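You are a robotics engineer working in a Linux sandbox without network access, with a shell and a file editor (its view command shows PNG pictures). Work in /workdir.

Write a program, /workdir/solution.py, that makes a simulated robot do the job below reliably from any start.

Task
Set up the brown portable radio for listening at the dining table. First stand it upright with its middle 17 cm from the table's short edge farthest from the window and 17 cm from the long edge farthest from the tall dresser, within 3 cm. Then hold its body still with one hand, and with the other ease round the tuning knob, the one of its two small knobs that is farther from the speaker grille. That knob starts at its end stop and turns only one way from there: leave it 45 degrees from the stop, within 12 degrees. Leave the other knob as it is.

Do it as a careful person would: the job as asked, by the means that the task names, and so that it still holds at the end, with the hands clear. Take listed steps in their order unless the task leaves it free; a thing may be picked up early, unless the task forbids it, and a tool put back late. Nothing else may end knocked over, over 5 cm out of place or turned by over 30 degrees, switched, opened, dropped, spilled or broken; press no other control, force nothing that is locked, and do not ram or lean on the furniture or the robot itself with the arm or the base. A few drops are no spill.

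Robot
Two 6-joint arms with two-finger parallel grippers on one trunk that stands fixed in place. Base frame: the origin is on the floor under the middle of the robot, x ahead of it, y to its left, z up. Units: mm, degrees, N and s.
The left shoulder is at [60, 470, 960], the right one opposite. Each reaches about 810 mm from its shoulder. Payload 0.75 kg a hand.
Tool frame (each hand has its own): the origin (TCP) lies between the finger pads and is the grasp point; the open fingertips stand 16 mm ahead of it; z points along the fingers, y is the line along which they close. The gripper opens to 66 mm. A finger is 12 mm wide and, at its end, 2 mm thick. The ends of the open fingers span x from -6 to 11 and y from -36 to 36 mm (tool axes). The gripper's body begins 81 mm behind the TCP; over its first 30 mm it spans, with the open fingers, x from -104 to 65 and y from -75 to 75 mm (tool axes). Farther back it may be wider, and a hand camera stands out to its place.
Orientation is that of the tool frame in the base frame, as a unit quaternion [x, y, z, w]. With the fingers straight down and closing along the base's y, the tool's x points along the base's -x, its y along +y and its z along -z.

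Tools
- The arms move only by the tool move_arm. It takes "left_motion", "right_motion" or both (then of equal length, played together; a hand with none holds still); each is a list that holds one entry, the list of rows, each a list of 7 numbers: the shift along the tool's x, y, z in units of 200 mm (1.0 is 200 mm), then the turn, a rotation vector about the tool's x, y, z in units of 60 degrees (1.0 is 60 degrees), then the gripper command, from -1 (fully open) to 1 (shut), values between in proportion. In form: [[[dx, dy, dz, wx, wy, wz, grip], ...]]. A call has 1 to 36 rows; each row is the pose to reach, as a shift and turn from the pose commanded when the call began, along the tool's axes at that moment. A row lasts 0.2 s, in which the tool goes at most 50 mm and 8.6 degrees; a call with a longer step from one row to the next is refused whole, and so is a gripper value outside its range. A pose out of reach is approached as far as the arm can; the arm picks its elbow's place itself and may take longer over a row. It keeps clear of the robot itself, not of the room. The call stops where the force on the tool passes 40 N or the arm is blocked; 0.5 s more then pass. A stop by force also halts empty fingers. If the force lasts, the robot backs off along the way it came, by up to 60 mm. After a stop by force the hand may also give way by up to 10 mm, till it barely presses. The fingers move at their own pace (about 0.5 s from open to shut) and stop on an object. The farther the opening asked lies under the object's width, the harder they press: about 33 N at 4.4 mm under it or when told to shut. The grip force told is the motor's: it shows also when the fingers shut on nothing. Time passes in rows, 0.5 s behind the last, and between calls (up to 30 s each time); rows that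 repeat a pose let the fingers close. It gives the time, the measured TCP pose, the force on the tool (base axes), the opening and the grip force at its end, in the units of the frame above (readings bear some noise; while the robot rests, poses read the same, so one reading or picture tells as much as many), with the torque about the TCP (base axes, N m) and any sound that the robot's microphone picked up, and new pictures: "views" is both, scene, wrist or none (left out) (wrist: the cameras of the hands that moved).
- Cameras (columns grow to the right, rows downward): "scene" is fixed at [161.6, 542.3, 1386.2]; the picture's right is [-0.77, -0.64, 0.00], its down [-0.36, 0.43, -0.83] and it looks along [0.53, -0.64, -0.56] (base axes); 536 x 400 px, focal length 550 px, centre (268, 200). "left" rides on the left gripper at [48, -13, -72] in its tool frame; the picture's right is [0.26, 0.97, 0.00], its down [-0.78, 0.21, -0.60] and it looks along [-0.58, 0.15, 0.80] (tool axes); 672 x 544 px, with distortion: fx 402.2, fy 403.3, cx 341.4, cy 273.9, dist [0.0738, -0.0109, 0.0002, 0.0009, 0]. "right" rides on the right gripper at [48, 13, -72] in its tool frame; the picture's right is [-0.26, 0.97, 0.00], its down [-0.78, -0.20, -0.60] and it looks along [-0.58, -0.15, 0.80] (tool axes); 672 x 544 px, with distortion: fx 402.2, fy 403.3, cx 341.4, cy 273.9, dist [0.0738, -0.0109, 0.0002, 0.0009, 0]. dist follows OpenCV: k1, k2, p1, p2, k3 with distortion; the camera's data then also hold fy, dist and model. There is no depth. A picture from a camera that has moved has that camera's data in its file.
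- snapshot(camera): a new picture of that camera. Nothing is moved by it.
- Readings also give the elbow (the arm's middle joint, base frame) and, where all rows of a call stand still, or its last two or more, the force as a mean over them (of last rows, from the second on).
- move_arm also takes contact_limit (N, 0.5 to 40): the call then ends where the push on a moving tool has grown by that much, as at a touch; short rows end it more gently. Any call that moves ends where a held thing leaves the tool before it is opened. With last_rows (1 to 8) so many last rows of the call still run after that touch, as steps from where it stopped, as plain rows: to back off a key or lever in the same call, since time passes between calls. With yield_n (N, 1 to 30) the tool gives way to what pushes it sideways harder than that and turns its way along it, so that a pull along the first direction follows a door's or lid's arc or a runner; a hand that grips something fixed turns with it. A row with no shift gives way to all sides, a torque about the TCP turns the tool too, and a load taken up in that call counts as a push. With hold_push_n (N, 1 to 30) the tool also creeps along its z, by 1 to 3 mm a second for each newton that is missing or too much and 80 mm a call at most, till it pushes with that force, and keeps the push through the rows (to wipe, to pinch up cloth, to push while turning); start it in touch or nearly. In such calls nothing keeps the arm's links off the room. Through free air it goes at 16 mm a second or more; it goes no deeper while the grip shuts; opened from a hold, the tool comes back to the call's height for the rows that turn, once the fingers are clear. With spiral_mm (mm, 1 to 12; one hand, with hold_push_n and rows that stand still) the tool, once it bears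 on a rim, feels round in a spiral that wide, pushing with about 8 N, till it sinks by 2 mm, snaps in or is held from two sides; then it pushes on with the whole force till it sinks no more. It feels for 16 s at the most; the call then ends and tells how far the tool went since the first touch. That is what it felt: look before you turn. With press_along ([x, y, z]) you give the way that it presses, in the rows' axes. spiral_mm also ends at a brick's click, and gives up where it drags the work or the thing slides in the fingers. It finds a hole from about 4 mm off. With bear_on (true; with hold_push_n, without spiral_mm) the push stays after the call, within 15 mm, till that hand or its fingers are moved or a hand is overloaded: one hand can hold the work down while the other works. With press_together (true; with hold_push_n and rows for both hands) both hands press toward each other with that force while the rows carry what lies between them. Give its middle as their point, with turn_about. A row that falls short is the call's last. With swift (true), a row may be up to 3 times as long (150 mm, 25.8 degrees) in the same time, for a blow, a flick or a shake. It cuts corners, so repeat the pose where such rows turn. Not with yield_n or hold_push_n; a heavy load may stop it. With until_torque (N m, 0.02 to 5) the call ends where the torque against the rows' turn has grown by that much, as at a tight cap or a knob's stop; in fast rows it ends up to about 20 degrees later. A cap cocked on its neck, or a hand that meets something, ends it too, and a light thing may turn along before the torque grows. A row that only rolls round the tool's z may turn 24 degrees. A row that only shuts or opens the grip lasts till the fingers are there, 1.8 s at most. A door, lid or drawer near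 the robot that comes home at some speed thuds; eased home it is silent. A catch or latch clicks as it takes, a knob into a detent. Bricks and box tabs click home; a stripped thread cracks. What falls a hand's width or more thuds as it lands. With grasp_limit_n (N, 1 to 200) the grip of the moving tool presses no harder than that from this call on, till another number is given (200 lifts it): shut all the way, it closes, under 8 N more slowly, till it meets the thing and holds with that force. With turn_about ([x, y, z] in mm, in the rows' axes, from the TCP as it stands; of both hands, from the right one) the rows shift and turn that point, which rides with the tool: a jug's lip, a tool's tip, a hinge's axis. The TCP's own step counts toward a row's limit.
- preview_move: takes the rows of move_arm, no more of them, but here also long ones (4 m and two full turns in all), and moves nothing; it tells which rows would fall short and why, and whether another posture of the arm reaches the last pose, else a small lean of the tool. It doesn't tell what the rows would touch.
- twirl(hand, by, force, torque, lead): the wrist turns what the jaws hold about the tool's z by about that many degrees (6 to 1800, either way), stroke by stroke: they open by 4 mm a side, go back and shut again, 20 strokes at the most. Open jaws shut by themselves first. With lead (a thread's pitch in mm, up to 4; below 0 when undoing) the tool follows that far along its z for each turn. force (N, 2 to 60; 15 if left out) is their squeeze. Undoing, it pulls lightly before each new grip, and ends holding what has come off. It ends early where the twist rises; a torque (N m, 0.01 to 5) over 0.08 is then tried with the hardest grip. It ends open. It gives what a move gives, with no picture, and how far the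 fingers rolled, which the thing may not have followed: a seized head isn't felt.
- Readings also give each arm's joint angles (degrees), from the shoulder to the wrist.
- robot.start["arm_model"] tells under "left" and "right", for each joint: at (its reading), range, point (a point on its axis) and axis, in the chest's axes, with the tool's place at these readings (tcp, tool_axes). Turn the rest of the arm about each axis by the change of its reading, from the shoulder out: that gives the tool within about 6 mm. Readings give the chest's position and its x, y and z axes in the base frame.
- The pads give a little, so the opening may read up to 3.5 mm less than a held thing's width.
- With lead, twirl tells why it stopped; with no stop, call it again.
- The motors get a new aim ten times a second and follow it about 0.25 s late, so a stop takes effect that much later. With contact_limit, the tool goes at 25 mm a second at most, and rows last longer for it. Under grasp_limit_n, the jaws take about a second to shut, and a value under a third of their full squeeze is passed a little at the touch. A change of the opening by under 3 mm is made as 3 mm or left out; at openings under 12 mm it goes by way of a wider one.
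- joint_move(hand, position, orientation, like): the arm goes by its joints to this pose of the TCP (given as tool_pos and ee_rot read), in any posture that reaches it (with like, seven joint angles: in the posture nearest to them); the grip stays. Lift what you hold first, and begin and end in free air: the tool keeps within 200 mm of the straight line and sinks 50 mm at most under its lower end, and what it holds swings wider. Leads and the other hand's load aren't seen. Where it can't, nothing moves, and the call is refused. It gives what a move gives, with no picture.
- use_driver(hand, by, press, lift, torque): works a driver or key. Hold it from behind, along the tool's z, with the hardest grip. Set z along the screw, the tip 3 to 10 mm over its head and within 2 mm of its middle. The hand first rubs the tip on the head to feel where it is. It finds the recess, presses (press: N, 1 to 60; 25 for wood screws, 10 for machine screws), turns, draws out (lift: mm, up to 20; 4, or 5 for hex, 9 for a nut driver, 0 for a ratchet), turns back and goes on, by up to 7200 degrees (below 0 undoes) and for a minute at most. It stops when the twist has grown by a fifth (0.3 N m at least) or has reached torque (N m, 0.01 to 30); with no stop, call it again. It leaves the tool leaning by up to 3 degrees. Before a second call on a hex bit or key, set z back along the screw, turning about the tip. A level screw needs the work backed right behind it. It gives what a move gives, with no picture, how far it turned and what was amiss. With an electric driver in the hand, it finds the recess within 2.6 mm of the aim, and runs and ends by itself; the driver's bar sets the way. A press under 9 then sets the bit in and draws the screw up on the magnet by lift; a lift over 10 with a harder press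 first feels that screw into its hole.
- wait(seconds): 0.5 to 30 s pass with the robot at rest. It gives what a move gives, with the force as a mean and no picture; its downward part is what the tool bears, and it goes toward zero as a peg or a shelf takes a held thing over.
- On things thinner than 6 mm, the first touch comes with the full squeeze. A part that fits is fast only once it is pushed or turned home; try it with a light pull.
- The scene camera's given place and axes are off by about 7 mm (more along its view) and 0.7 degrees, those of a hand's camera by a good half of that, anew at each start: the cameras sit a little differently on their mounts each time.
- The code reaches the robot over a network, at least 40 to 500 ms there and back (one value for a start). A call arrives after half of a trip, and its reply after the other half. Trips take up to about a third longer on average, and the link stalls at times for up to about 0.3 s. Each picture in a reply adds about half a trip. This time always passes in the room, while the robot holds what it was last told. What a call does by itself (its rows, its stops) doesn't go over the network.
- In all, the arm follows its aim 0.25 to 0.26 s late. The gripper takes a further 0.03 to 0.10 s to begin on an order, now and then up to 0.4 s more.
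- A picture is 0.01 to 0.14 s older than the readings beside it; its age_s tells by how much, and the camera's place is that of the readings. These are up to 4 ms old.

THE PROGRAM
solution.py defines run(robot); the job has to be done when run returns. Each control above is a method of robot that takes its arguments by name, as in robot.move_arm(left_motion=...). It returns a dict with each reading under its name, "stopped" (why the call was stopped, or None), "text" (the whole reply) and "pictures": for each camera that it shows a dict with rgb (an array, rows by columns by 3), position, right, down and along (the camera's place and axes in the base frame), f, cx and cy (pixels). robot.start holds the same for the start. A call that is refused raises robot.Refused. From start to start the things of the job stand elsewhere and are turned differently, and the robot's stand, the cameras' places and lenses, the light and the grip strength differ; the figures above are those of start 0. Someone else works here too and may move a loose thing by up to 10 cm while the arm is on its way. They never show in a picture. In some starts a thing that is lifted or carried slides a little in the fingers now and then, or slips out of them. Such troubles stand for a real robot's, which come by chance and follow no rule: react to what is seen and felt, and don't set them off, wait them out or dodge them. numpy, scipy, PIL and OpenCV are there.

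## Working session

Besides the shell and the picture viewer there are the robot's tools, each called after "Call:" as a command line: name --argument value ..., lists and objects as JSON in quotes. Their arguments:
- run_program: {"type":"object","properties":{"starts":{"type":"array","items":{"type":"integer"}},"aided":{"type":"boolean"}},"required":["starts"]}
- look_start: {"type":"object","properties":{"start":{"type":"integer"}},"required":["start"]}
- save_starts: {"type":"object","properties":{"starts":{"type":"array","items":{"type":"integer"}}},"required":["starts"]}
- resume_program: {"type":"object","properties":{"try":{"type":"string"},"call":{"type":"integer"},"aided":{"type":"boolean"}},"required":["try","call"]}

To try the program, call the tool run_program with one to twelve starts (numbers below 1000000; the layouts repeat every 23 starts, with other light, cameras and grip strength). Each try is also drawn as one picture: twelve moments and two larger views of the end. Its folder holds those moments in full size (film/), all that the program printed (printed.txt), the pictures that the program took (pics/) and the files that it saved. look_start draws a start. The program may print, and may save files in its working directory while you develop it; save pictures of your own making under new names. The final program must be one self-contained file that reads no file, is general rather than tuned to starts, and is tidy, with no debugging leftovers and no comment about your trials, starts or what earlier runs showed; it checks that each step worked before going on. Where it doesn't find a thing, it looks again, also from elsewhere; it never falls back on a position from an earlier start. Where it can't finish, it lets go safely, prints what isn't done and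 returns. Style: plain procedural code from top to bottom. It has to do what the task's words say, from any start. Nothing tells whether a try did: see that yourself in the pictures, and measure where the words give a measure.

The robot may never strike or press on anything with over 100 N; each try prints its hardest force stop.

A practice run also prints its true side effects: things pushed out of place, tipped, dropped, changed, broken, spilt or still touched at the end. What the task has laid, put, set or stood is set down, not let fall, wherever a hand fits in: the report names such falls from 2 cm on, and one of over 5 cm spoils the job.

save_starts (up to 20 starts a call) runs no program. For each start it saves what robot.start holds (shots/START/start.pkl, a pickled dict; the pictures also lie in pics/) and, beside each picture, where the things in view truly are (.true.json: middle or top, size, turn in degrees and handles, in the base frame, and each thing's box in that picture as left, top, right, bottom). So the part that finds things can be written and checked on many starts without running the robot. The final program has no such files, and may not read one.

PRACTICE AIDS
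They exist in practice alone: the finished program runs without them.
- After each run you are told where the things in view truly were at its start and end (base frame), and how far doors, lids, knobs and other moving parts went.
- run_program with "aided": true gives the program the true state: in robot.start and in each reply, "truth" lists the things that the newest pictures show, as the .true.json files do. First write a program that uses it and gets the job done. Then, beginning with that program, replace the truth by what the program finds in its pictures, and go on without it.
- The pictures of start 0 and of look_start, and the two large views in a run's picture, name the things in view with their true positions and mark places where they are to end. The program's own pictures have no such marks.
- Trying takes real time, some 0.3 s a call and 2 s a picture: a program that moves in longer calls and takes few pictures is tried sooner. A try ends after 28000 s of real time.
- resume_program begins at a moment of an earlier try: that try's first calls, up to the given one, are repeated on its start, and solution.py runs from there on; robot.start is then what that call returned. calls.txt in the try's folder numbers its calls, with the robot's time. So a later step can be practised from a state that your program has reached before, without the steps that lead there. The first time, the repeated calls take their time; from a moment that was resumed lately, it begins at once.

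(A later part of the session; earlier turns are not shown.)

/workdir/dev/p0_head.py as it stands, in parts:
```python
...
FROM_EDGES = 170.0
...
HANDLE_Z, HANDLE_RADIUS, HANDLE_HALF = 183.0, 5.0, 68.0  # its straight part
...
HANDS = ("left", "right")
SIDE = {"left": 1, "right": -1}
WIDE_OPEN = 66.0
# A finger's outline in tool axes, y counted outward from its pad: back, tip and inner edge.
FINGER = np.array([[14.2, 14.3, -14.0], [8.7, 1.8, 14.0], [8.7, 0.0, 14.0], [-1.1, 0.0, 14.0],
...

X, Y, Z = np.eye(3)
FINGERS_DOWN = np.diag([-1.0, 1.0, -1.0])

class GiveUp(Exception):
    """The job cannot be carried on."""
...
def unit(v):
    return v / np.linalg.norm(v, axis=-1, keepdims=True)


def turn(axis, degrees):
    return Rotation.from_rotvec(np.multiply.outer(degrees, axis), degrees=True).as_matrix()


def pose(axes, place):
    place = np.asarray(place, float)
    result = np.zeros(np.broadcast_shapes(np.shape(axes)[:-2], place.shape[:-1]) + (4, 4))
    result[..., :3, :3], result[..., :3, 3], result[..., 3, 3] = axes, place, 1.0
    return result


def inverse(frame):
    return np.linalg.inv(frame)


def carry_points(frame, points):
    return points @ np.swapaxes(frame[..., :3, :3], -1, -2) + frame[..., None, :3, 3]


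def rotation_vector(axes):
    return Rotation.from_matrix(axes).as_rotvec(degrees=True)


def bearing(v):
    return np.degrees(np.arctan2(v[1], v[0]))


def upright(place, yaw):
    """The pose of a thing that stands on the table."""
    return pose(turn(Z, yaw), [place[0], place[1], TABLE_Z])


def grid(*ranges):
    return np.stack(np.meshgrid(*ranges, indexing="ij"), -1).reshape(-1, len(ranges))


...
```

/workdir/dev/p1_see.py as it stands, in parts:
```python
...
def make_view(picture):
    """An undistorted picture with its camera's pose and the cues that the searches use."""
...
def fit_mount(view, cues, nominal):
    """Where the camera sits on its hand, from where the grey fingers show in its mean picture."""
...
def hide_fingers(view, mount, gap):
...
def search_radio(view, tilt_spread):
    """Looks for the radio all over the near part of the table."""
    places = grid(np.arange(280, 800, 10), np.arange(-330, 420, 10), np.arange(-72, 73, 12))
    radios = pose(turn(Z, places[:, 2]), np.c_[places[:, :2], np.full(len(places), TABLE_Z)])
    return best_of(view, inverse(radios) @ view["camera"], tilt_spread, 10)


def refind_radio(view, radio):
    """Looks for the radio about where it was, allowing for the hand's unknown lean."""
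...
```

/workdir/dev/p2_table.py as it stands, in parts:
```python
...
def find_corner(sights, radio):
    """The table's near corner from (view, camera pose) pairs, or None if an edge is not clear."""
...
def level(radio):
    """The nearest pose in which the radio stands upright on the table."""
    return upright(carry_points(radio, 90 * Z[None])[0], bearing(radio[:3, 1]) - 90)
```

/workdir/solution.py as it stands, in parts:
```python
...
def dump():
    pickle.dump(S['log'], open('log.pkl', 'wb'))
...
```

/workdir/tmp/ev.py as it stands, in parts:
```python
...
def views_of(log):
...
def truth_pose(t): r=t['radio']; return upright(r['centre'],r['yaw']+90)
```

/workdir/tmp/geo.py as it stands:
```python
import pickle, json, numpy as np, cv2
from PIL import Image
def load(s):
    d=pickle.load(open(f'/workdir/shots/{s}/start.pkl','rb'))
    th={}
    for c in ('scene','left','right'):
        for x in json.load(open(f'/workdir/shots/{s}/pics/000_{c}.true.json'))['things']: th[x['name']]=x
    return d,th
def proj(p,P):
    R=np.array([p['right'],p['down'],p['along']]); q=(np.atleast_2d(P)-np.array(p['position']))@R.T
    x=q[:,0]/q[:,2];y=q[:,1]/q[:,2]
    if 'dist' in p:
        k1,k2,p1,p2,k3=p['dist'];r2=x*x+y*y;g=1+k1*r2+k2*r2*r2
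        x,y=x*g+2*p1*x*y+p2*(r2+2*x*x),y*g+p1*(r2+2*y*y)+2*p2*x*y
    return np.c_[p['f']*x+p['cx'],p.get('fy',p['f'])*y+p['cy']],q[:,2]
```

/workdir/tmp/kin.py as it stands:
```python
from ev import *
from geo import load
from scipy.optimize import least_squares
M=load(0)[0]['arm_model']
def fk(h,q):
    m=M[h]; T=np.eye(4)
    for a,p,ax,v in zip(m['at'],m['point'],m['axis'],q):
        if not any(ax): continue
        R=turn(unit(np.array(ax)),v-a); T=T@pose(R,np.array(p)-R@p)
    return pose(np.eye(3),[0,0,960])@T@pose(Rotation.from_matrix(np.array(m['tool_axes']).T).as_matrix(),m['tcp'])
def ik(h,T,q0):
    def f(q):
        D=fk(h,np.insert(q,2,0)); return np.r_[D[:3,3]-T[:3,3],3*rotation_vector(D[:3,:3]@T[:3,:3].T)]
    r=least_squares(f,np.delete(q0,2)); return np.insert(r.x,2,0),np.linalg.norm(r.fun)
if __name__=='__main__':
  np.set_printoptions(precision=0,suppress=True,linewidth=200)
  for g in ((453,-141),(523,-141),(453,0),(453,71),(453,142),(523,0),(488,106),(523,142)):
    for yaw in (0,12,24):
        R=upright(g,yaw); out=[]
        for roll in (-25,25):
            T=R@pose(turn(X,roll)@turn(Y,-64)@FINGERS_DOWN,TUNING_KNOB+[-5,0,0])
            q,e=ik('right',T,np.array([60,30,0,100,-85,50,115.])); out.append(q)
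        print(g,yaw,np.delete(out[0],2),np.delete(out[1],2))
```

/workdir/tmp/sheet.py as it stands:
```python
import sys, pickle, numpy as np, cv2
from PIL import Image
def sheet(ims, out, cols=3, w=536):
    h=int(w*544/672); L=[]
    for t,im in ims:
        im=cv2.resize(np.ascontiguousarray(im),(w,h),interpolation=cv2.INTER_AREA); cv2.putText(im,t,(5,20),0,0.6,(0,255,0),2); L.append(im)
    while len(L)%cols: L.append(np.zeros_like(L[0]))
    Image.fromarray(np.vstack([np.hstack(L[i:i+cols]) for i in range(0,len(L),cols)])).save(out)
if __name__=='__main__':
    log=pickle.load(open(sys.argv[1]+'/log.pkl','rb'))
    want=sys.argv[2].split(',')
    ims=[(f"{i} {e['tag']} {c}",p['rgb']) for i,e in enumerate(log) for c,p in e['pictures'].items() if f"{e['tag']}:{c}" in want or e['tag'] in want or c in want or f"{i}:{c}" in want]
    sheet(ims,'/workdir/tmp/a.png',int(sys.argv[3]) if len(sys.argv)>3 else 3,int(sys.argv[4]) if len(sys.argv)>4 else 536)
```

```bash
cd /workdir/tmp; cat > t5.py <<'E'
from ev import *
np.set_printoptions(precision=1,suppress=True,linewidth=200,floatmode='fixed')
for d in sorted(glob.glob('../runs/004_*')):
    V=views_of(pickle.load(open(d+'/log.pkl','rb'))); print(d)
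    for c in ('scene','left','right'):
      for v in V:
        if v['cam']!=c or v['tag'].startswith('gap') or v['tag'] in('pre1','pre2'): continue
        if c!='scene' and v['tag']=='pre3': continue
        T=truth_pose(V[-1]['truth']); fit=refind_radio(v,T)
        if not fit['sure']: continue
        if c=='scene':
            if v['tag']=='survey': print('  scene',level(fit['radio'])[:2,3]-T[:2,3],round(bearing(fit['radio'][:3,1])-90,1))
            continue
        true=T@fit['camera']@inverse(v['mount'])
        print('  %-6s %-5s'%(v['tag'],c),true[:3,3]-v['tool'][:3,3],rotation_vector(true[:3,:3]@v['tool'][:3,:3].T),fit['front'],np.delete(v['r'][c+'_joint angles'],2).round())
E
python3 t5.py
```

```text
../runs/004_start1
  scene [8.4 9.6] -0.2
  survey left  [-1.2  1.4 -6.1] [-1.6  0.7  0.1] 110 [ 67.0 -16.0  94.0  -0.0 101.0  17.0]
  pre0   left  [-4.9  0.2 -1.6] [-1.5  0.4  0.6] 112 [ 54.0  12.0  82.0  -4.0  62.0 -12.0]
  survey right [-6.0 -5.6 -2.0] [0.6 2.2 0.3] 124 [ 67.0 -16.0  95.0  -1.0 100.0  32.0]
  k0     right [-5.6 -7.5 -3.9] [ 0.4  1.3 -1.0] 81 [ 59.0 -11.0 125.0 -28.0  47.0  60.0]
  k1     right [  6.3 -12.9  -0.3] [ 0.6  0.7 -1.9] 66 [ 60.0  12.0 131.0 -95.0  39.0 132.0]
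  k2     right [  4.1 -12.7  -0.2] [ 0.4  2.3 -2.8] 52 [ 65.0  33.0 111.0 -85.0  62.0 115.0]
  f      right [-7.1 -4.4  0.3] [1.8 0.8 0.3] 96 [43.0 20.0 68.0  0.0 90.0 13.0]
../runs/004_start15
  scene [ 7.8 -3.2] -0.5
  survey left  [-6.0  0.2 -3.7] [-1.6  0.4  0.3] 123 [ 69.0 -15.0  96.0  -2.0 101.0  30.0]
  pre0   left  [-1.0 -1.1 -2.5] [-1.5 -0.2  0.5] 115 [ 41.0   7.0  89.0   2.0  59.0 -26.0]
  survey right [-7.2 -0.6 -3.2] [ 0.7 -3.3  2.5] 120 [ 67.0 -16.0  94.0  -1.0 100.0  24.0]
  k0     right [-6.0  5.5  0.7] [-0.6 -2.7  4.3] 95 [ 60.0   6.0 105.0 -27.0  50.0  59.0]
  k1     right [-10.4  12.3   0.2] [-1.7 -0.8  4.7] 88 [ 61.0  24.0 108.0 -83.0  40.0 117.0]
  k2     right [-7.6 13.7  2.2] [-1.7  0.2  4.9] 84 [ 65.0  46.0  84.0 -78.0  64.0  98.0]
  k3     right [-7.7 13.8  2.1] [-1.8  0.4  4.9] 72 [ 62.0  48.0  81.0 -78.0  62.0  98.0]
  k4     right [-12.7  14.2  -1.8] [-2.3  0.5  4.2] 67 [  58.0   38.0  105.0 -108.0   44.0  163.0]
  f      right [-4.5  0.7 -2.7] [-0.5 -3.9  2.9] 90 [43.0 20.0 67.0  0.0 91.0 13.0]
../runs/004_start16
  scene [  1.8 -11.5] 0.4
  start  left  [-5.0 -5.3 -4.6] [-0.8 -1.8 -1.6] 95 [38.0 -1.0 97.0  0.0 84.0 38.0]
  survey left  [-11.6  -6.2  -5.5] [-0.9 -1.4 -2.0] 126 [ 67.0 -15.0  95.0  -1.0 101.0  49.0]
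  pre0   left  [-0.0  0.5 -3.7] [-0.0 -2.8 -1.5] 101 [ 17.0   4.0  93.0  14.0  62.0 -54.0]
  f      left  [-4.9 -3.0 -5.6] [-0.7 -2.3 -2.1] 97 [37.0 16.0 72.0 -1.0 91.0  8.0]
  survey right [ 0.8 -5.0 -3.4] [-0.1 -2.8 -0.1] 110 [ 67.0 -16.0  94.0   0.0 100.0  15.0]
  k0     right [-4.7  4.2  0.9] [-0.2 -3.0  0.5] 102 [ 62.0  39.0  52.0 -22.0  68.0  51.0]
  k1     right [-6.4  8.6  3.7] [-0.2 -2.2  1.7] 82 [ 62.0  52.0  56.0 -58.0  50.0  83.0]
  k2     right [-6.0  8.3  4.9] [-0.2 -2.4  1.2] 82 [ 64.0  70.0  26.0 -58.0  64.0  70.0]
  k3     right [-6.4  8.6  4.6] [-0.3 -2.7  1.0] 81 [ 64.0  70.0  26.0 -58.0  65.0  69.0]
  k4     right [-9.3 12.2  4.4] [-0.5 -0.7  1.2] 62 [ 60.0  64.0  50.0 -75.0  44.0 120.0]
../runs/004_start22
  start  left  [-5.3 -0.5 -1.5] [-1.5  0.9 -1.4] 83 [51.0 14.0 82.0 -0.0 85.0 51.0]
  survey left  [-5.1  6.0 -3.1] [-1.6  1.2 -2.5] 122 [ 67.0 -16.0  94.0  -0.0 100.0  37.0]
  pre0   left  [-2.8 -0.5 -1.6] [-1.3 -0.5 -1.2] 112 [ 32.0  -2.0 100.0   7.0  58.0 -37.0]
  f      left  [-3.7  1.5 -3.8] [-2.0  0.1 -2.0] 84 [37.0 16.0 72.0 -1.0 90.0  7.0]
  survey right [ -1.5 -19.0  -5.5] [-0.6  1.7 -1.6] 121 [ 67.0 -16.0  94.0  -0.0 100.0  17.0]
  k0     right [  3.3 -13.0  -5.7] [-0.1  1.1 -3.2] 85 [ 65.0  17.0  90.0 -27.0  56.0  61.0]
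  k1     right [ 12.2 -15.2  -1.9] [ 1.3 -0.2 -3.6] 68 [ 65.0  33.0  92.0 -73.0  45.0 107.0]
  k2     right [ 11.2 -15.3   0.2] [ 1.6  1.0 -2.7] 60 [ 68.0  57.0  60.0 -71.0  69.0  86.0]
  k3     right [ 10.8 -14.2  -1.0] [ 1.2 -0.4 -3.4] 54 [ 65.0  60.0  56.0 -71.0  68.0  84.0]
  f      right [ -4.7 -10.4  -5.2] [ 0.4  1.0 -2.2] 49 [43.0 20.0 67.0  1.0 91.0 13.0]
../runs/004_start4
  scene [  0.3 -10.1] -0.2
  survey left  [ -5.9   2.0 -12.9] [-2.4  3.5 -0.6] 114 [ 68.0 -15.0  94.0  -1.0 101.0  40.0]
  pre0   left  [-1.8 -0.2  0.1] [-3.8  1.3  0.6] 105 [ 32.0 -10.0 108.0   7.0  57.0 -38.0]
  f      left  [-4.7  1.0  0.3] [-3.9  1.6 -0.1] 80 [37.0 16.0 71.0 -0.0 91.0  7.0]
  survey right [-12.3   1.3   0.3] [ 2.4 -1.8  0.1] 107 [ 67.0 -16.0  94.0  -0.0 100.0  12.0]
  k0     right [-12.9   6.5   2.1] [ 2.1 -1.3  1.9] 97 [ 70.0  19.0  87.0 -28.0  60.0  66.0]
  k1     right [-14.1   8.0  -0.5] [1.4 0.6 2.8] 87 [ 71.0  34.0  89.0 -70.0  49.0 108.0]
  k2     right [-10.3   7.6   0.4] [1.8 1.2 3.9] 80 [ 72.0  60.0  54.0 -68.0  74.0  84.0]
  k3     right [-12.5   9.3   0.2] [1.4 0.6 3.8] 68 [ 70.0  62.0  52.0 -69.0  72.0  84.0]
  k4     right [-15.5  10.3  -3.8] [0.3 1.3 1.7] 46 [ 68.0  46.0  87.0 -90.0  48.0 148.0]
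../runs/004_start8
  scene [-5.9 -0.3] 0.5
  start  left  [-2.1  1.5 -4.5] [-3.6  1.7  5.3] 70 [16.0  5.0 88.0  0.0 88.0 15.0]
  survey left  [-9.3  9.9 -2.9] [-1.0  3.0  4.3] 124 [ 68.0 -16.0  95.0  -1.0 101.0  59.0]
  pre0   left  [ 1.0 -0.2 -2.4] [-5.0  2.9  4.7] 110 [ 10.0 -19.0 118.0  16.0  61.0 -62.0]
  f      left  [-4.9  3.1 -2.0] [-2.3  2.2  5.3] 105 [37.0 17.0 71.0 -2.0 91.0  7.0]
  survey right [-5.5  6.1 -0.7] [ 2.1 -2.2 -0.3] 89 [ 67.0 -16.0  94.0  -0.0 100.0   3.0]
  k0     right [-11.5   8.4   0.4] [ 2.0 -2.4  0.4] 105 [ 75.0  47.0  39.0 -26.0  79.0  61.0]
  k1     right [-10.5   9.1   0.4] [ 1.6 -1.1  1.8] 80 [ 76.0  58.0  44.0 -56.0  64.0  86.0]
  k2     right [-9.6  9.2  1.2] [ 1.5 -1.5  1.7] 80 [ 76.0  70.0  24.0 -56.0  72.0  76.0]
  k3     right [-9.8  9.6  1.2] [ 1.5 -1.6  1.6] 82 [ 76.0  70.0  23.0 -56.0  72.0  76.0]
  k4     right [-11.5  10.3   0.8] [1.1 0.2 1.5] 67 [ 73.0  69.0  38.0 -70.0  58.0 118.0]
```

```bash
cd /workdir; python3 - <<'E'
s=open('dev/p0_head.py').read()
s=s.replace('''WIDE_OPEN = 66.0
''','''SHOULDER = {hand: np.array([60.0, 470.0 * side, 960.0]) for hand, side in SIDE.items()}
ARM_LENGTH, HAND_LENGTH = 606.0, 200.0  # shoulder to wrist, wrist to TCP
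WIDE_OPEN = 66.0
''')
open('dev/p0_head.py','w').write(s)
E
cat > dev/p3_arm.py <<'E'

# ---------------------------------------------------------------- moving the arms

def new_rig(robot):
    """All that is known about the robot: its readings, grips, cameras and the hands' errors."""
    return {"robot": robot, "now": robot.start, "opening": dict.fromkeys(HANDS, WIDE_OPEN),
            "mounts": {}, "errors": dict.fromkeys(HANDS, (np.eye(3), np.zeros(3)))}


def read_pose(rig, hand):
    axes = Rotation.from_quat(rig["now"][hand + "_ee_rot"]).as_matrix()
    return pose(axes, rig["now"][hand + "_tool_pos"])


def wrist(tool):
    return tool[..., :3, 3] - HAND_LENGTH * tool[..., :3, 2]


def from_wrist(axes, place):
    return pose(axes, place + HAND_LENGTH * axes[:, 2])


def true_pose(rig, hand):
    """Where the hand is, by its reading and the error that its last look has shown."""
    (lean, offset), reading = rig["errors"][hand], read_pose(rig, hand)
    return from_wrist(lean @ reading[:3, :3], wrist(reading) + offset)


def reading_for(rig, hand, tool):
    lean, offset = rig["errors"][hand]
    return from_wrist(lean.T @ tool[:3, :3], wrist(tool) - offset)


def shifted(frame, shift):
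    return pose(frame[..., :3, :3], frame[..., :3, 3] + shift)


def between(start, end, share):
    swing = rotation_vector(end[:3, :3] @ start[:3, :3].T)
    return pose(turn(swing, share) @ start[:3, :3], start[:3, 3] + share * (end[:3, 3] - start[:3, 3]))


def apart(one, other):
    """The distance and the angle between two poses."""
    step = inverse(one) @ other
    return np.linalg.norm(step[:3, 3]), np.linalg.norm(rotation_vector(step[:3, :3]))


def play(rig, paths, **options):
    """Runs each hand through its list of poses; tells why the call was stopped, if it was.

    The rows count from where the hand has got to, so each call makes up for the last one's sag.
    """
    for hand, path in paths.items():
        steps = inverse(read_pose(rig, hand)) @ np.array([reading_for(rig, hand, p) for p in path])
        grip = np.full(len(steps), 1 - 2 * rig["opening"][hand] / WIDE_OPEN)
        rows = np.c_[steps[:, :3, 3] / 200, rotation_vector(steps[:, :3, :3]) / 60, grip]
        options[hand + "_motion"] = [rows.round(5).tolist()]
    rig["now"] = rig["robot"].move_arm(**options)
    dev_move(rig, paths)  #DEV
    return rig["now"]["stopped"]


def glide(rig, goals, pace=1.0, **options):
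    """Moves the hands straight to their goals, with a soft start and end."""
    starts = {hand: true_pose(rig, hand) for hand in goals}
    rows = max(np.max(np.divide(apart(starts[hand], goals[hand]), (32, 5.5))) for hand in goals)
    shares = np.linspace(0, 1, int(np.clip(np.ceil(rows / pace), 2, 36)) + 1)[1:]
    shares -= np.sin(2 * np.pi * shares) / (4 * np.pi)
    paths = {hand: [between(starts[hand], goals[hand], s) for s in shares] for hand in goals}
    return play(rig, paths, **options)


def reach(rig, goals, pace=1.0, within=10.0, tries=4):
    """Glides to the goals and makes up for friction; tells whether the hands got there."""
    for _ in range(tries):
        if glide(rig, goals, pace):
            return False
        if all(apart(true_pose(rig, hand), goal)[0] < within for hand, goal in goals.items()):
            return True
    return all(apart(true_pose(rig, hand), goal)[0] < within + 5 for hand, goal in goals.items())


def set_opening(rig, hand, opening, **options):
    rig["opening"][hand] = opening
    play(rig, {hand: [true_pose(rig, hand)] * 2}, **options)
    return rig["now"][hand + "_finger_gap"]


def swing_to(rig, hand, tool, like):
    """Goes by the joints, which can turn the wrist over; tells whether that was possible."""
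    reading = reading_for(rig, hand, tool)
    orientation = Rotation.from_matrix(reading[:3, :3]).as_quat()
    try:
        rig["now"] = rig["robot"].joint_move(hand=hand, position=reading[:3, 3].tolist(),
                                             orientation=orientation.tolist(), like=like)
    except rig["robot"].Refused as why:
        dev("refused", why)  #DEV
        return False
    dev_move(rig, {hand: [tool]})  #DEV
    return not rig["now"]["stopped"]


# ---------------------------------------------------------------- looking

def take_view(rig, camera, far=False):
    """A new picture. Far views with open fingers also serve to find the camera's true mount."""
    view = make_view(rig["robot"].snapshot(camera=camera)["pictures"][camera])
    if camera in HANDS:
        tool, gap = read_pose(rig, camera), rig["now"][camera + "_finger_gap"]
        view["mount"] = learn_mount(rig, camera, view, inverse(tool) @ view["camera"],
                                    far and gap > WIDE_OPEN - 1)
        view["camera"] = true_pose(rig, camera) @ view["mount"]
        hide_fingers(view, view["mount"], gap)
    return view


def learn_mount(rig, hand, view, nominal, usable):
    known = rig["mounts"].setdefault(hand, {"mount": nominal, "quality": 0.0, "cues": []})
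    if usable and (len(known["cues"]) < 2 or known["quality"] < 0.93):
        known["cues"].append(view["cues"])
        mount, quality = fit_mount(view, np.mean(known["cues"], 0), nominal)
        if quality > known["quality"] - 0.05:
            known.update(mount=mount, quality=quality)
        dev("mount", hand, len(known["cues"]), quality, mount[:3, 3] - nominal[:3, 3])  #DEV
    return known["mount"]


def place_hand(rig, hand, view, fit, radio):
    """Learns how far the hand is from its reading, from where its camera sees the radio."""
    tool, reading = radio @ fit["camera"] @ inverse(view["mount"]), read_pose(rig, hand)
    rig["errors"][hand] = tool[:3, :3] @ reading[:3, :3].T, wrist(tool) - wrist(reading)


def sight_radio(rig, hand, radio, far=False):
    """Sets the hand right by the radio. Gives its view and fit, or None if the radio has gone."""
    view = take_view(rig, hand, far)
    fit = refind_radio(view, radio)
    before = true_pose(rig, hand)
    jump = apart(before, radio @ fit["camera"] @ inverse(view["mount"]))
    dev_fit("sight", hand, view, fit, radio, jump)  #DEV
    if not fit["sure"] or jump[0] > 35 or jump[1] > 9:
        return None
    place_hand(rig, hand, view, fit, radio)
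    return view, fit
E
cat > dev/dev.py <<'E'

# ---- development only
import pickle, sys
DEV = {"log": [], "text": open("notes.txt", "w"), "truth": {}, "calls": 0, "t": 0}
np.set_printoptions(precision=1, suppress=True, linewidth=250)


def dev(*things):
    out = [("%.2f" % t if isinstance(t, (float, np.floating)) else str(np.array(t, float)) if isinstance(t, tuple) else str(t)) for t in things]
    print("[%d %.1f]" % (DEV["calls"], DEV["t"]), *out, file=DEV["text"], flush=True)


def dev_move(rig, paths):
    r = rig["now"]
    names = [f.f_code.co_name for f in (sys._getframe(k) for k in range(2, 5))]
    for hand, path in paths.items():
        tool = true_pose(rig, hand)
        dev(" ", "<".join(names), hand, "n=%d" % len(path), "at", tool[:3, 3], "err", tool[:3, 3] - path[-1][:3, 3],
            rotation_vector(tool[:3, :3] @ path[-1][:3, :3].T), "F", r[hand + "_ft_force"], "T", r[hand + "_wrist_torque"], "gap", r[hand + "_finger_gap"], r[hand + "_finger_force"],
            "q", np.delete(r[hand + "_joint angles"], 2).round().astype(int).tolist(), r["stopped"] or "",
            [l for l in r["text"].split("\n") if not l.startswith(("t:", "left_", "right_", "chest", "left joints", "right joints"))] or "")


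def dev_fit(tag, cam, view, fit, radio, *more):
    seen = inverse(radio) @ fit["radio"]
    dev(tag, cam, "sure" if fit["sure"] else "UNSURE", fit["front"], fit["front_share"], fit["share"], "seen off", carry_points(seen, 90 * Z[None])[0] - 90 * Z, rotation_vector(seen[:3, :3]), *more)
    if DEV["log"]:
        DEV["log"][-1].update(fit={k: v for k, v in fit.items()}, mount=view.get("mount"), tag=tag, radio=radio, camera=view["camera"])


class Logged:
    def __init__(self, robot):
        self.robot, self.Refused, self.start = robot, robot.Refused, robot.start
        self.now = robot.start
        self.keep(robot.start, "start")

    def keep(self, r, name):
        DEV["t"] = r.get("t", DEV["t"])
        if "left_tool_pos" in r:
            self.now = r
        for t in r.get("truth") or []:
            DEV["truth"][t["name"]] = t
        if r.get("truth") and r.get("pictures"):
            T = {t["name"]: t for t in r["truth"]}
            if "radio" in T:
                dev("   truth", T["radio"]["centre"], T["radio"]["yaw"] + 90, T["radio"]["tilt"], T["radio"]["foot_top_z"][0], [T[k]["now"] for k in ("radio tuning knob", "radio volume knob") if k in T])
        if r.get("pictures"):
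            DEV["log"].append(dict(tag=name, call=DEV["calls"], r={k: v for k, v in self.now.items() if k != "pictures"}, pictures=r["pictures"], truth=dict(DEV["truth"])))
        return r

    def __getattr__(self, name):
        def call(**kw):
            DEV["calls"] += 1
            return self.keep(getattr(self.robot, name)(**kw), name)
        return call


def dev_look(rig, *cams):
    for cam in cams:
        rig["robot"].snapshot(camera=cam)
        DEV["log"][-1]["tag"] = "dev"


plain_run = run


def run(robot):
    try:
        plain_run(Logged(robot))
    finally:
        pickle.dump(DEV["log"], open("log.pkl", "wb"))
E
cat > dev/p4_place.py <<'E'

# ---------------------------------------------------------------- surveying the table

def look_round(rig):
    """Finds the radio and where it is to stand, from one pair of lookouts after the other."""
    for ahead, aside, height, inward in LOOKOUTS:
        goals = {hand: pose(turn(Z, -inward * side) @ FINGERS_DOWN, [ahead, aside * side, height])
                 for hand, side in SIDE.items()}
        rig["errors"] = dict.fromkeys(HANDS, (np.eye(3), np.zeros(3)))
        rig["opening"] = dict.fromkeys(HANDS, WIDE_OPEN)
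        glide(rig, goals)
        views = {camera: take_view(rig, camera, far=True) for camera in ("scene",) + HANDS}
        fits = {camera: search_radio(view, 1.0 if camera == "scene" else 3.5)
                for camera, view in views.items()}
        for camera in fits: dev_fit("search", camera, views[camera], fits[camera], np.eye(4))  #DEV
        fits = {camera: fit for camera, fit in fits.items() if fit["sure"]}
        if not any(hand in fits for hand in HANDS):
            continue
        found = [(level(fit["radio"]), 8 if camera == "scene" else 1) for camera, fit in fits.items()]
        yaw = np.average([bearing(r[:3, 0]) for r, _ in found], weights=[w for _, w in found])
        radio = upright(np.mean([r[:3, 3] for r, _ in found], 0), yaw)
        if any(apart(r, radio)[0] > 45 for r, _ in found):
            continue
        corner = find_corner([(views[c], radio @ fit["camera"]) for c, fit in fits.items()], radio)
        if corner is None:
            continue
        for hand in HANDS:
            if hand in fits:
                place_hand(rig, hand, views[hand], fits[hand], radio)
        rig["watchers"] = {camera: radio @ fit["camera"] for camera, fit in fits.items()}
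        goal = upright(carry_points(corner, np.array([[FROM_EDGES, FROM_EDGES, 0]]))[0], FINAL_YAW)
        dev("survey", radio[:2, 3], yaw, "goal", goal[:2, 3], "corner yaw", bearing(corner[:3, 0]), "off", radio[:2, 3] - goal[:2, 3])  #DEV
        return radio, goal
    raise GiveUp("the radio and the table's corner were not both found")


def watch(rig, busy, radio):
    """The radio's pose as a camera that has stood still sees it, or None if none sees it."""
    for camera in sorted(set(rig["watchers"]) - {busy}):
        view = take_view(rig, camera)
        view["camera"] = rig["watchers"][camera]
        fit = refind_radio(view, radio)
        dev_fit("watch", camera, view, fit, radio)  #DEV
        if fit["sure"]:
            return fit["radio"]
    return None


# ---------------------------------------------------------------- carrying the radio

def handle_grip(hand, forward, sideways):
    """The tool's pose on the middle of the handle, leaning in from the front and from the side."""
    side = SIDE[hand]
    axes = turn(Y, -forward) @ turn(X, -sideways * side) @ turn(Z, -90 * side) @ FINGERS_DOWN
    return pose(axes, HANDLE_Z * Z - axes @ HANDLE_IN_FINGERS)


def strain(hand, tool):
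    """How awkward a pose is: the arm near full stretch, or the hand in line with the forearm."""
    arm = wrist(tool) - SHOULDER[hand]
    length = np.linalg.norm(arm)
    pitch = np.degrees(np.arcsin(arm[2] / length) - np.arccos(min(length / ARM_LENGTH, 1)))
    forearm = turn(Z, bearing(arm)) @ turn(Y, -pitch) @ X
    bend = np.degrees(np.arccos(forearm @ tool[:3, 2]))
    return max(length - 535, 0) ** 2 / 30 + 2 * max(25 - bend, 0)


def plan_carry(radio, goal):
    """The hand, its grip and how far toward the goal it can take the radio."""
    plans = []
    for hand in HANDS:
        for forward, sideways in grid(np.arange(0, 71, 5), np.arange(0, 31, 10)):
            grip = handle_grip(hand, forward, sideways)
            strains = [strain(hand, between(radio, goal, share) @ grip) for share in np.linspace(0, 1, 5)]
            for steps in (2, 3, 4):
                cost = forward + sideways / 3 + max(strains[:steps + 1]) + (steps < 4) * (90 - 10 * steps)
                plans.append((cost, hand, forward, sideways, steps / 4))
    cost, hand, forward, sideways, share = min(plans)
    dev("plan", min(plans)[0], hand, forward, sideways, share)  #DEV
    if cost > 260:
        raise GiveUp("the radio's handle is out of reach")
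    return hand, handle_grip(hand, forward, sideways), between(radio, goal, share)


def looking_pose(rig, hand, axes, eye, target, ray):
    """The tool's pose, turned least from axes, with its camera at eye and target along ray."""
    mount = rig["mounts"][hand]["mount"]
    now, wanted = axes @ mount[:3, :3] @ unit(ray), unit(target - eye)
    axes = turn(unit(np.cross(now, wanted)), np.degrees(np.arccos(now @ wanted))) @ axes
    return pose(axes, eye - axes @ mount[:3, 3])


def come_over_handle(rig, hand, radio, grip):
    """Takes a close look at the radio and hovers over the grip; False if the radio has moved."""
    eye = np.array([-190, 130 * SIDE[hand], 340])
    looking = looking_pose(rig, hand, grip[:3, :3], eye, np.array([-43, -10, 100]), np.array([0, -0.25, 1]))
    if not reach(rig, {hand: radio @ looking}, within=25) or not sight_radio(rig, hand, radio, far=True):
        return False
    rig["opening"][hand] = HANDLE_OPENING
    hover = radio @ grip @ pose(np.eye(3), -45 * Z)
    if not reach(rig, {hand: shifted(hover, 25 * Z)}, within=25) or not reach(rig, {hand: hover}, 0.5, 3):
        return False
    seen = watch(rig, hand, radio)
    return seen is not None and apart(level(seen), radio)[0] < 12


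def leave_handle(rig, hand):
    set_opening(rig, hand, HANDLE_OPENING)
    clear = true_pose(rig, hand) @ pose(np.eye(3), -60 * Z)
    glide(rig, {hand: clear}, 0.4)
    dev_look(rig, "scene")  #DEV
    glide(rig, {hand: shifted(clear, [-40, 0, 50])})


def carry_radio(rig, radio, goal):
    """Takes the radio by its handle, low over the table, toward the goal."""
    hand, grip, end = plan_carry(radio, goal)
    if not come_over_handle(rig, hand, radio, grip):
        return
    reach(rig, {hand: radio @ grip}, 0.25, 3, 3)
    dev_look(rig, hand); watch(rig, hand, radio)  #DEV
    gap = set_opening(rig, hand, 0.0)
    dev_look(rig, hand); watch(rig, hand, radio)  #DEV
    if gap > 4:
        legs = int(apart(radio, end)[0] // 50) + 1
        reach(rig, {hand: shifted(radio @ grip, LIFT * Z)}, 0.25, 4)
        watch(rig, hand, shifted(radio, LIFT * Z))  #DEV
        for share in np.linspace(0, 1, legs + 1)[1:]:
            glide(rig, {hand: shifted(between(radio, end, share) @ grip, LIFT * Z)}, 0.3)
        watch(rig, hand, shifted(end, LIFT * Z))  #DEV
        for _ in range(3):
            glide(rig, {hand: shifted(end @ grip, -4 * Z)}, 0.15)
            watch(rig, hand, end)  #DEV
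    leave_handle(rig, hand)


def place_radio(rig):
    """Stands the radio at its place and gives its pose there."""
    for attempt in range(3):
        radio, goal = look_round(rig)
        distance, angle = apart(radio, goal)
        if distance < 14 and angle < 12:
            return radio
        carry_radio(rig, radio, goal)
    raise GiveUp("the radio did not get to its place")
E
cat > dev/p6_run.py <<'E'

def run(robot):
    rig = new_rig(robot)
    for hand in HANDS:
        take_view(rig, hand, far=True)
    starts = {hand: true_pose(rig, hand) for hand in HANDS}
    glide(rig, {hand: shifted(tool, [-60, 0, 1100 - tool[2, 3]]) for hand, tool in starts.items()})
    radio = place_radio(rig)
E
python3 - <<'E'
s=open('/workdir/dev/p0_head.py').read()
s=s.replace('''X, Y, Z = np.eye(3)
''','''# How the work is done.
LOOKOUTS = ((170, 220, 1120, 35), (190, 130, 1160, 15), (230, 300, 1160, 60))  # x, y, z, turned in
FINAL_YAW = 20.0  # the front toward the right arm, which turns the knob
HANDLE_IN_FINGERS = np.array([3.0, 0.0, 2.0])
HANDLE_OPENING = 36.0
LIFT = 20.0

X, Y, Z = np.eye(3)
''')
open('/workdir/dev/p0_head.py','w').write(s)
E
cat > build.sh <<'E'
#!/bin/bash
# build.sh [final]
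cd /workdir
if [ "$1" = final ]; then
  for f in dev/p?_*.py; do cat $f; echo; done | grep -v '#DEV' | sed -e 's/Refused as why:/Refused:/' | python3 -c "import sys; print(sys.stdin.read().rstrip())" > solution.py
else
  for f in dev/p?_*.py dev/dev.py; do cat $f; echo; done > solution.py
fi
python3 -m py_compile solution.py && wc -l solution.py
E
chmod +x build.sh; ./build.sh
cd tmp; cat > t6.py <<'E'
from kin import *
exec(open('../dev/p3_arm.py').read()); exec(open('../dev/p4_place.py').read())
def dev(*a): print(*[round(x,2) if isinstance(x,float) else x for x in a],end=' ')
np.set_printoptions(precision=0,suppress=True,linewidth=200)
L=[((600,59),(488,106)),((523,-64),(453,71)),((600,-22),(453,71)),((477,182),(488,106)),((455,110),(453,0)),((456,-1),(523,0)),((600,216),(453,71)),((581,-3),(488,35)),((537,-1),(453,-71)),((567,22),(453,-141)),((636,170),(488,106)),((523,28),(523,142)),((384,69),(453,71)),((700,60),(453,71)),((660,280),(453,-141)),((560,-160),(488,106))]
for a,b in L:
    print(a,b,end=' ')
    try: h,g,e=plan_carry(upright(a,0),upright(b,20))
    except GiveUp: print('giveup'); continue
    q=np.array([-30*SIDE[h],20,0,80,0,60,-70*SIDE[h]])
    for s in (0,1):
        T=between(upright(a,0),e,s)@g; q,_=ik(h,T,q); print(round(np.linalg.norm(wrist(T)-SHOULDER[h])),np.delete(q,2),end=' ')
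    print()
E
python3 t6.py
```

```text
803 solution.py
(600, 59) (488, 106) plan 54.88 left 45 20 1.0 545 [ 40.  41.  63. -20.  30. -45.] 461 [ 51.  24.  92. -55.  39.  10.] 
(523, -64) (453, 71) plan 48.65 right 35 30 1.0 492 [ 40.  28.  83.   8.  24. -65.] 545 [ 51.  40.  63.  17.  35. -79.] 
(600, -22) (453, 71) plan 66.38 right 45 30 1.0 553 [ 40.  44.  59.  -2.  25. -61.] 522 [ 53.  37.  72.  15.  20. -82.] 
(477, 182) (488, 106) plan 6.67 left 0 20 1.0 503 [ 28.  25.  79.  19.  67. -68.] 534 [ 37.  32.  67.  12.  64. -37.] 
(455, 110) (453, 0) plan 13.37 left 0 30 1.0 500 [ 34.  26.  80.  29.  60. -68.] 545 [ 46.  36.  63.  14.  54. -29.] 
(456, -1) (523, 0) plan 46.73 right 40 20 1.0 504 [ 56.  31.  79. -33.  34. -20.] 536 [ 45.  37.  67.   6.  32. -77.] 
(600, 216) (453, 71) plan 26.0 left 15 30 1.0 540 [ 17.  36.  65.  28.  59. -87.] 477 [ 46.  22.  87.   0.  37. -29.] 
(581, -3) (488, 35) plan 64.76 right 45 30 1.0 552 [ 43.  43.  60.  -7.  25. -55.] 517 [ 47.  36.  74.  28.  21. -97.] 
(537, -1) (453, -71) plan 47.13 right 35 30 1.0 543 [ 45.  39.  64.   1.  32. -56.] 447 [  39.   20.   96.   41.   28. -111.] 
(567, 22) (453, -141) plan 77.38 right 70 20 1.0 539 [ 52.  47.  65. -91.  29.  19.] 325 [  40.   14.  126. -183.   31.   99.] 
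(636, 170) (488, 106) plan 42.53 left 35 20 1.0 540 [ 27.  37.  65.   6.  38. -73.] 475 [ 48.  24.  88. -36.  40.  -6.] 
(523, 28) (523, 142) plan 35.29 left 25 30 1.0 538 [ 42.  36.  66.  12.  41. -62.] 467 [ 36.  22.  90.  -3.  30. -39.] 
(384, 69) (453, 71) plan 6.67 left 0 20 1.0 497 [ 46.  24.  81.  16.  62. -50.] 530 [ 42.  31.  69.  10.  62. -31.] 
(700, 60) (453, 71) plan 152.91 left 70 20 1.0 577 [  37.   56.   47.  113.  -16. -191.] 449 [  63.   31.   96.   90.  -57. -141.] 
(660, 280) (453, -141) plan 110.19 left 30 30 0.5 537 [  10.   37.   66.   34.   48. -105.] 524 [ 39.  34.  72.  -0.  33. -49.] 
(560, -160) (488, 106) plan 82.03 right 70 10 1.0 421 [  42.   26.  103. -118.   33.   47.] 551 [ 61.  49.  60. -84.  29.   8.] 
```

```bash
cd /workdir; python3 - <<'E'
s=open('dev/p4_place.py').read()
s=s.replace('''    forearm = turn(Z, bearing(arm)) @ turn(Y, -pitch) @ X
    bend = np.degrees(np.arccos(forearm @ tool[:3, 2]))
    return max(length - 535, 0) ** 2 / 30 + 2 * max(25 - bend, 0)
''','''    under_forearm = turn(Z, bearing(arm)) @ turn(Y, -pitch) @ -Z
    bend = np.degrees(np.arcsin(under_forearm @ tool[:3, 2]))
    return max(length - 535, 0) ** 2 / 30 + max(25 - bend, 0) ** 2 / 6
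''')
open('dev/p4_place.py','w').write(s)
E
./build.sh; cd tmp; python3 t6.py
```

```text
803 solution.py
(600, 59) (488, 106) plan 54.88 left 45 20 1.0 545 [ 40.  41.  63. -20.  30. -45.] 461 [ 51.  24.  92. -55.  39.  10.] 
(523, -64) (453, 71) plan 48.65 right 35 30 1.0 492 [ 40.  28.  83.   8.  24. -65.] 545 [ 51.  40.  63.  17.  35. -79.] 
(600, -22) (453, 71) plan 66.29 right 45 30 1.0 553 [ 40.  44.  59.  -2.  25. -61.] 522 [ 53.  37.  72.  15.  20. -82.] 
(477, 182) (488, 106) plan 6.67 left 0 20 1.0 503 [ 28.  25.  79.  19.  67. -68.] 534 [ 37.  32.  67.  12.  64. -37.] 
(455, 110) (453, 0) plan 13.37 left 0 30 1.0 500 [ 34.  26.  80.  29.  60. -68.] 545 [ 46.  36.  63.  14.  54. -29.] 
(456, -1) (523, 0) plan 46.73 right 40 20 1.0 504 [ 56.  31.  79. -33.  34. -20.] 536 [ 45.  37.  67.   6.  32. -77.] 
(600, 216) (453, 71) plan 26.0 left 15 30 1.0 540 [ 17.  36.  65.  28.  59. -87.] 477 [ 46.  22.  87.   0.  37. -29.] 
(581, -3) (488, 35) plan 64.43 right 45 30 1.0 552 [ 43.  43.  60.  -7.  25. -55.] 517 [ 47.  36.  74.  28.  21. -97.] 
(537, -1) (453, -71) plan 47.4 right 35 30 1.0 543 [ 45.  39.  64.   1.  32. -56.] 447 [  39.   20.   96.   41.   28. -111.] 
(567, 22) (453, -141) plan 88.6 right 40 30 1.0 569 [ 45.  47.  51.  -4.  33. -54.] 394 [  32.   13.  110.   61.   25. -139.] 
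(636, 170) (488, 106) plan 42.53 left 35 20 1.0 540 [ 27.  37.  65.   6.  38. -73.] 475 [ 48.  24.  88. -36.  40.  -6.] 
(523, 28) (523, 142) plan 35.29 left 25 30 1.0 538 [ 42.  36.  66.  12.  41. -62.] 467 [ 36.  22.  90.  -3.  30. -39.] 
(384, 69) (453, 71) plan 6.67 left 0 20 1.0 497 [ 46.  24.  81.  16.  62. -50.] 530 [ 42.  31.  69.  10.  62. -31.] 
(700, 60) (453, 71) plan 168.97 left 65 20 1.0 583 [  36.   57.   42.  137.  -20. -214.] 452 [  62.   29.   95.   95.  -53. -145.] 
(660, 280) (453, -141) plan 110.19 left 30 30 0.5 537 [  10.   37.   66.   34.   48. -105.] 524 [ 39.  34.  72.  -0.  33. -49.] 
(560, -160) (488, 106) plan 96.35 right 45 30 1.0 444 [  29.   22.   97. -139.  -12.   70.] 570 [  52.   48.   51. -168.  -29.  102.] 
```

Call:
run_program --starts '[4,2]' --aided true

```text
start 4: the program crashed; ended at 100 s after 113 calls; force stops 3, the hardest at 40 N; side effects: none; picture: runs/005_start4/film.png
truly, at the start (base frame, mm): radio middle [531.0, 116.0, 856.0], turned -90.0 degrees; dining table top [1061.0, 283.0, 760.0], turned -135.0 degrees; radio tuning knob middle [480.0, 17.0, 816.0], turned to 0.0 degrees (shut 0.0, open 270.0); radio volume knob middle [480.0, 64.0, 816.0], turned to 0.0 degrees (shut 0.0, open 270.0)
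truly, at the end (base frame, mm): radio middle [486.0, 97.0, 856.0], turned -68.0 degrees; radio tuning knob middle [475.0, -14.0, 816.0], turned to 0.0 degrees (shut 0.0, open 270.0); radio volume knob middle [457.0, 30.0, 816.0], turned to 0.0 degrees (shut 0.0, open 270.0)
truly, parts that move: radio tuning knob turns from 0 (shut) to 270 (open) degrees: 0 at the start, 0 to 0 on the way, 0 at the end; radio volume knob turns from 0 (shut) to 270 (open) degrees: 0 at the start, 0 to 0 on the way, 0 at the end
Traceback (most recent call last):
  File "solution.py", line 800, in run
    plain_run(Logged(robot))
    ~~~~~~~~~^^^^^^^^^^^^^^^
  File "solution.py", line 730, in run
    radio = place_radio(rig)
  File "solution.py", line 721, in place_radio
    raise GiveUp("the radio did not get to its place")
<run_path>.GiveUp: the radio did not get to its place

start 2: the program crashed; ended at 59 s after 56 calls; force stops 2, the hardest at 40 N; side effects: radio tipped; picture: runs/005_start2/film.png
truly, at the start (base frame, mm): radio middle [600.0, -22.0, 856.0], turned -90.0 degrees; dining table top [1061.0, 283.0, 760.0], turned -135.0 degrees; radio tuning knob middle [548.0, -121.0, 816.0], turned to 0.0 degrees (shut 0.0, open 270.0); radio volume knob middle [548.0, -74.0, 816.0], turned to 0.0 degrees (shut 0.0, open 270.0)
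truly, at the end (base frame, mm): radio middle [357.0, 40.0, 814.0], turned -89.0 degrees; dining table top [1061.0, 283.0, 760.0], turned -135.0 degrees
truly, parts that move: radio tuning knob turns from 0 (shut) to 270 (open) degrees: 0 at the start, 0 to 0 on the way, 0 at the end; radio volume knob turns from 0 (shut) to 270 (open) degrees: 0 at the start, 0 to 0.1 on the way, 0.1 at the end
Traceback (most recent call last):
  File "solution.py", line 800, in run
    plain_run(Logged(robot))
    ~~~~~~~~~^^^^^^^^^^^^^^^
  File "solution.py", line 730, in run
    radio = place_radio(rig)
  File "solution.py", line 716, in place_radio
    radio, goal = look_round(rig)
                  ~~~~~~~~~~^^^^^
  File "solution.py", line 610, in look_round
    raise GiveUp("the radio and the table's corner were not both found")
<run_path>.GiveUp: the radio and the table's corner were not both found
```

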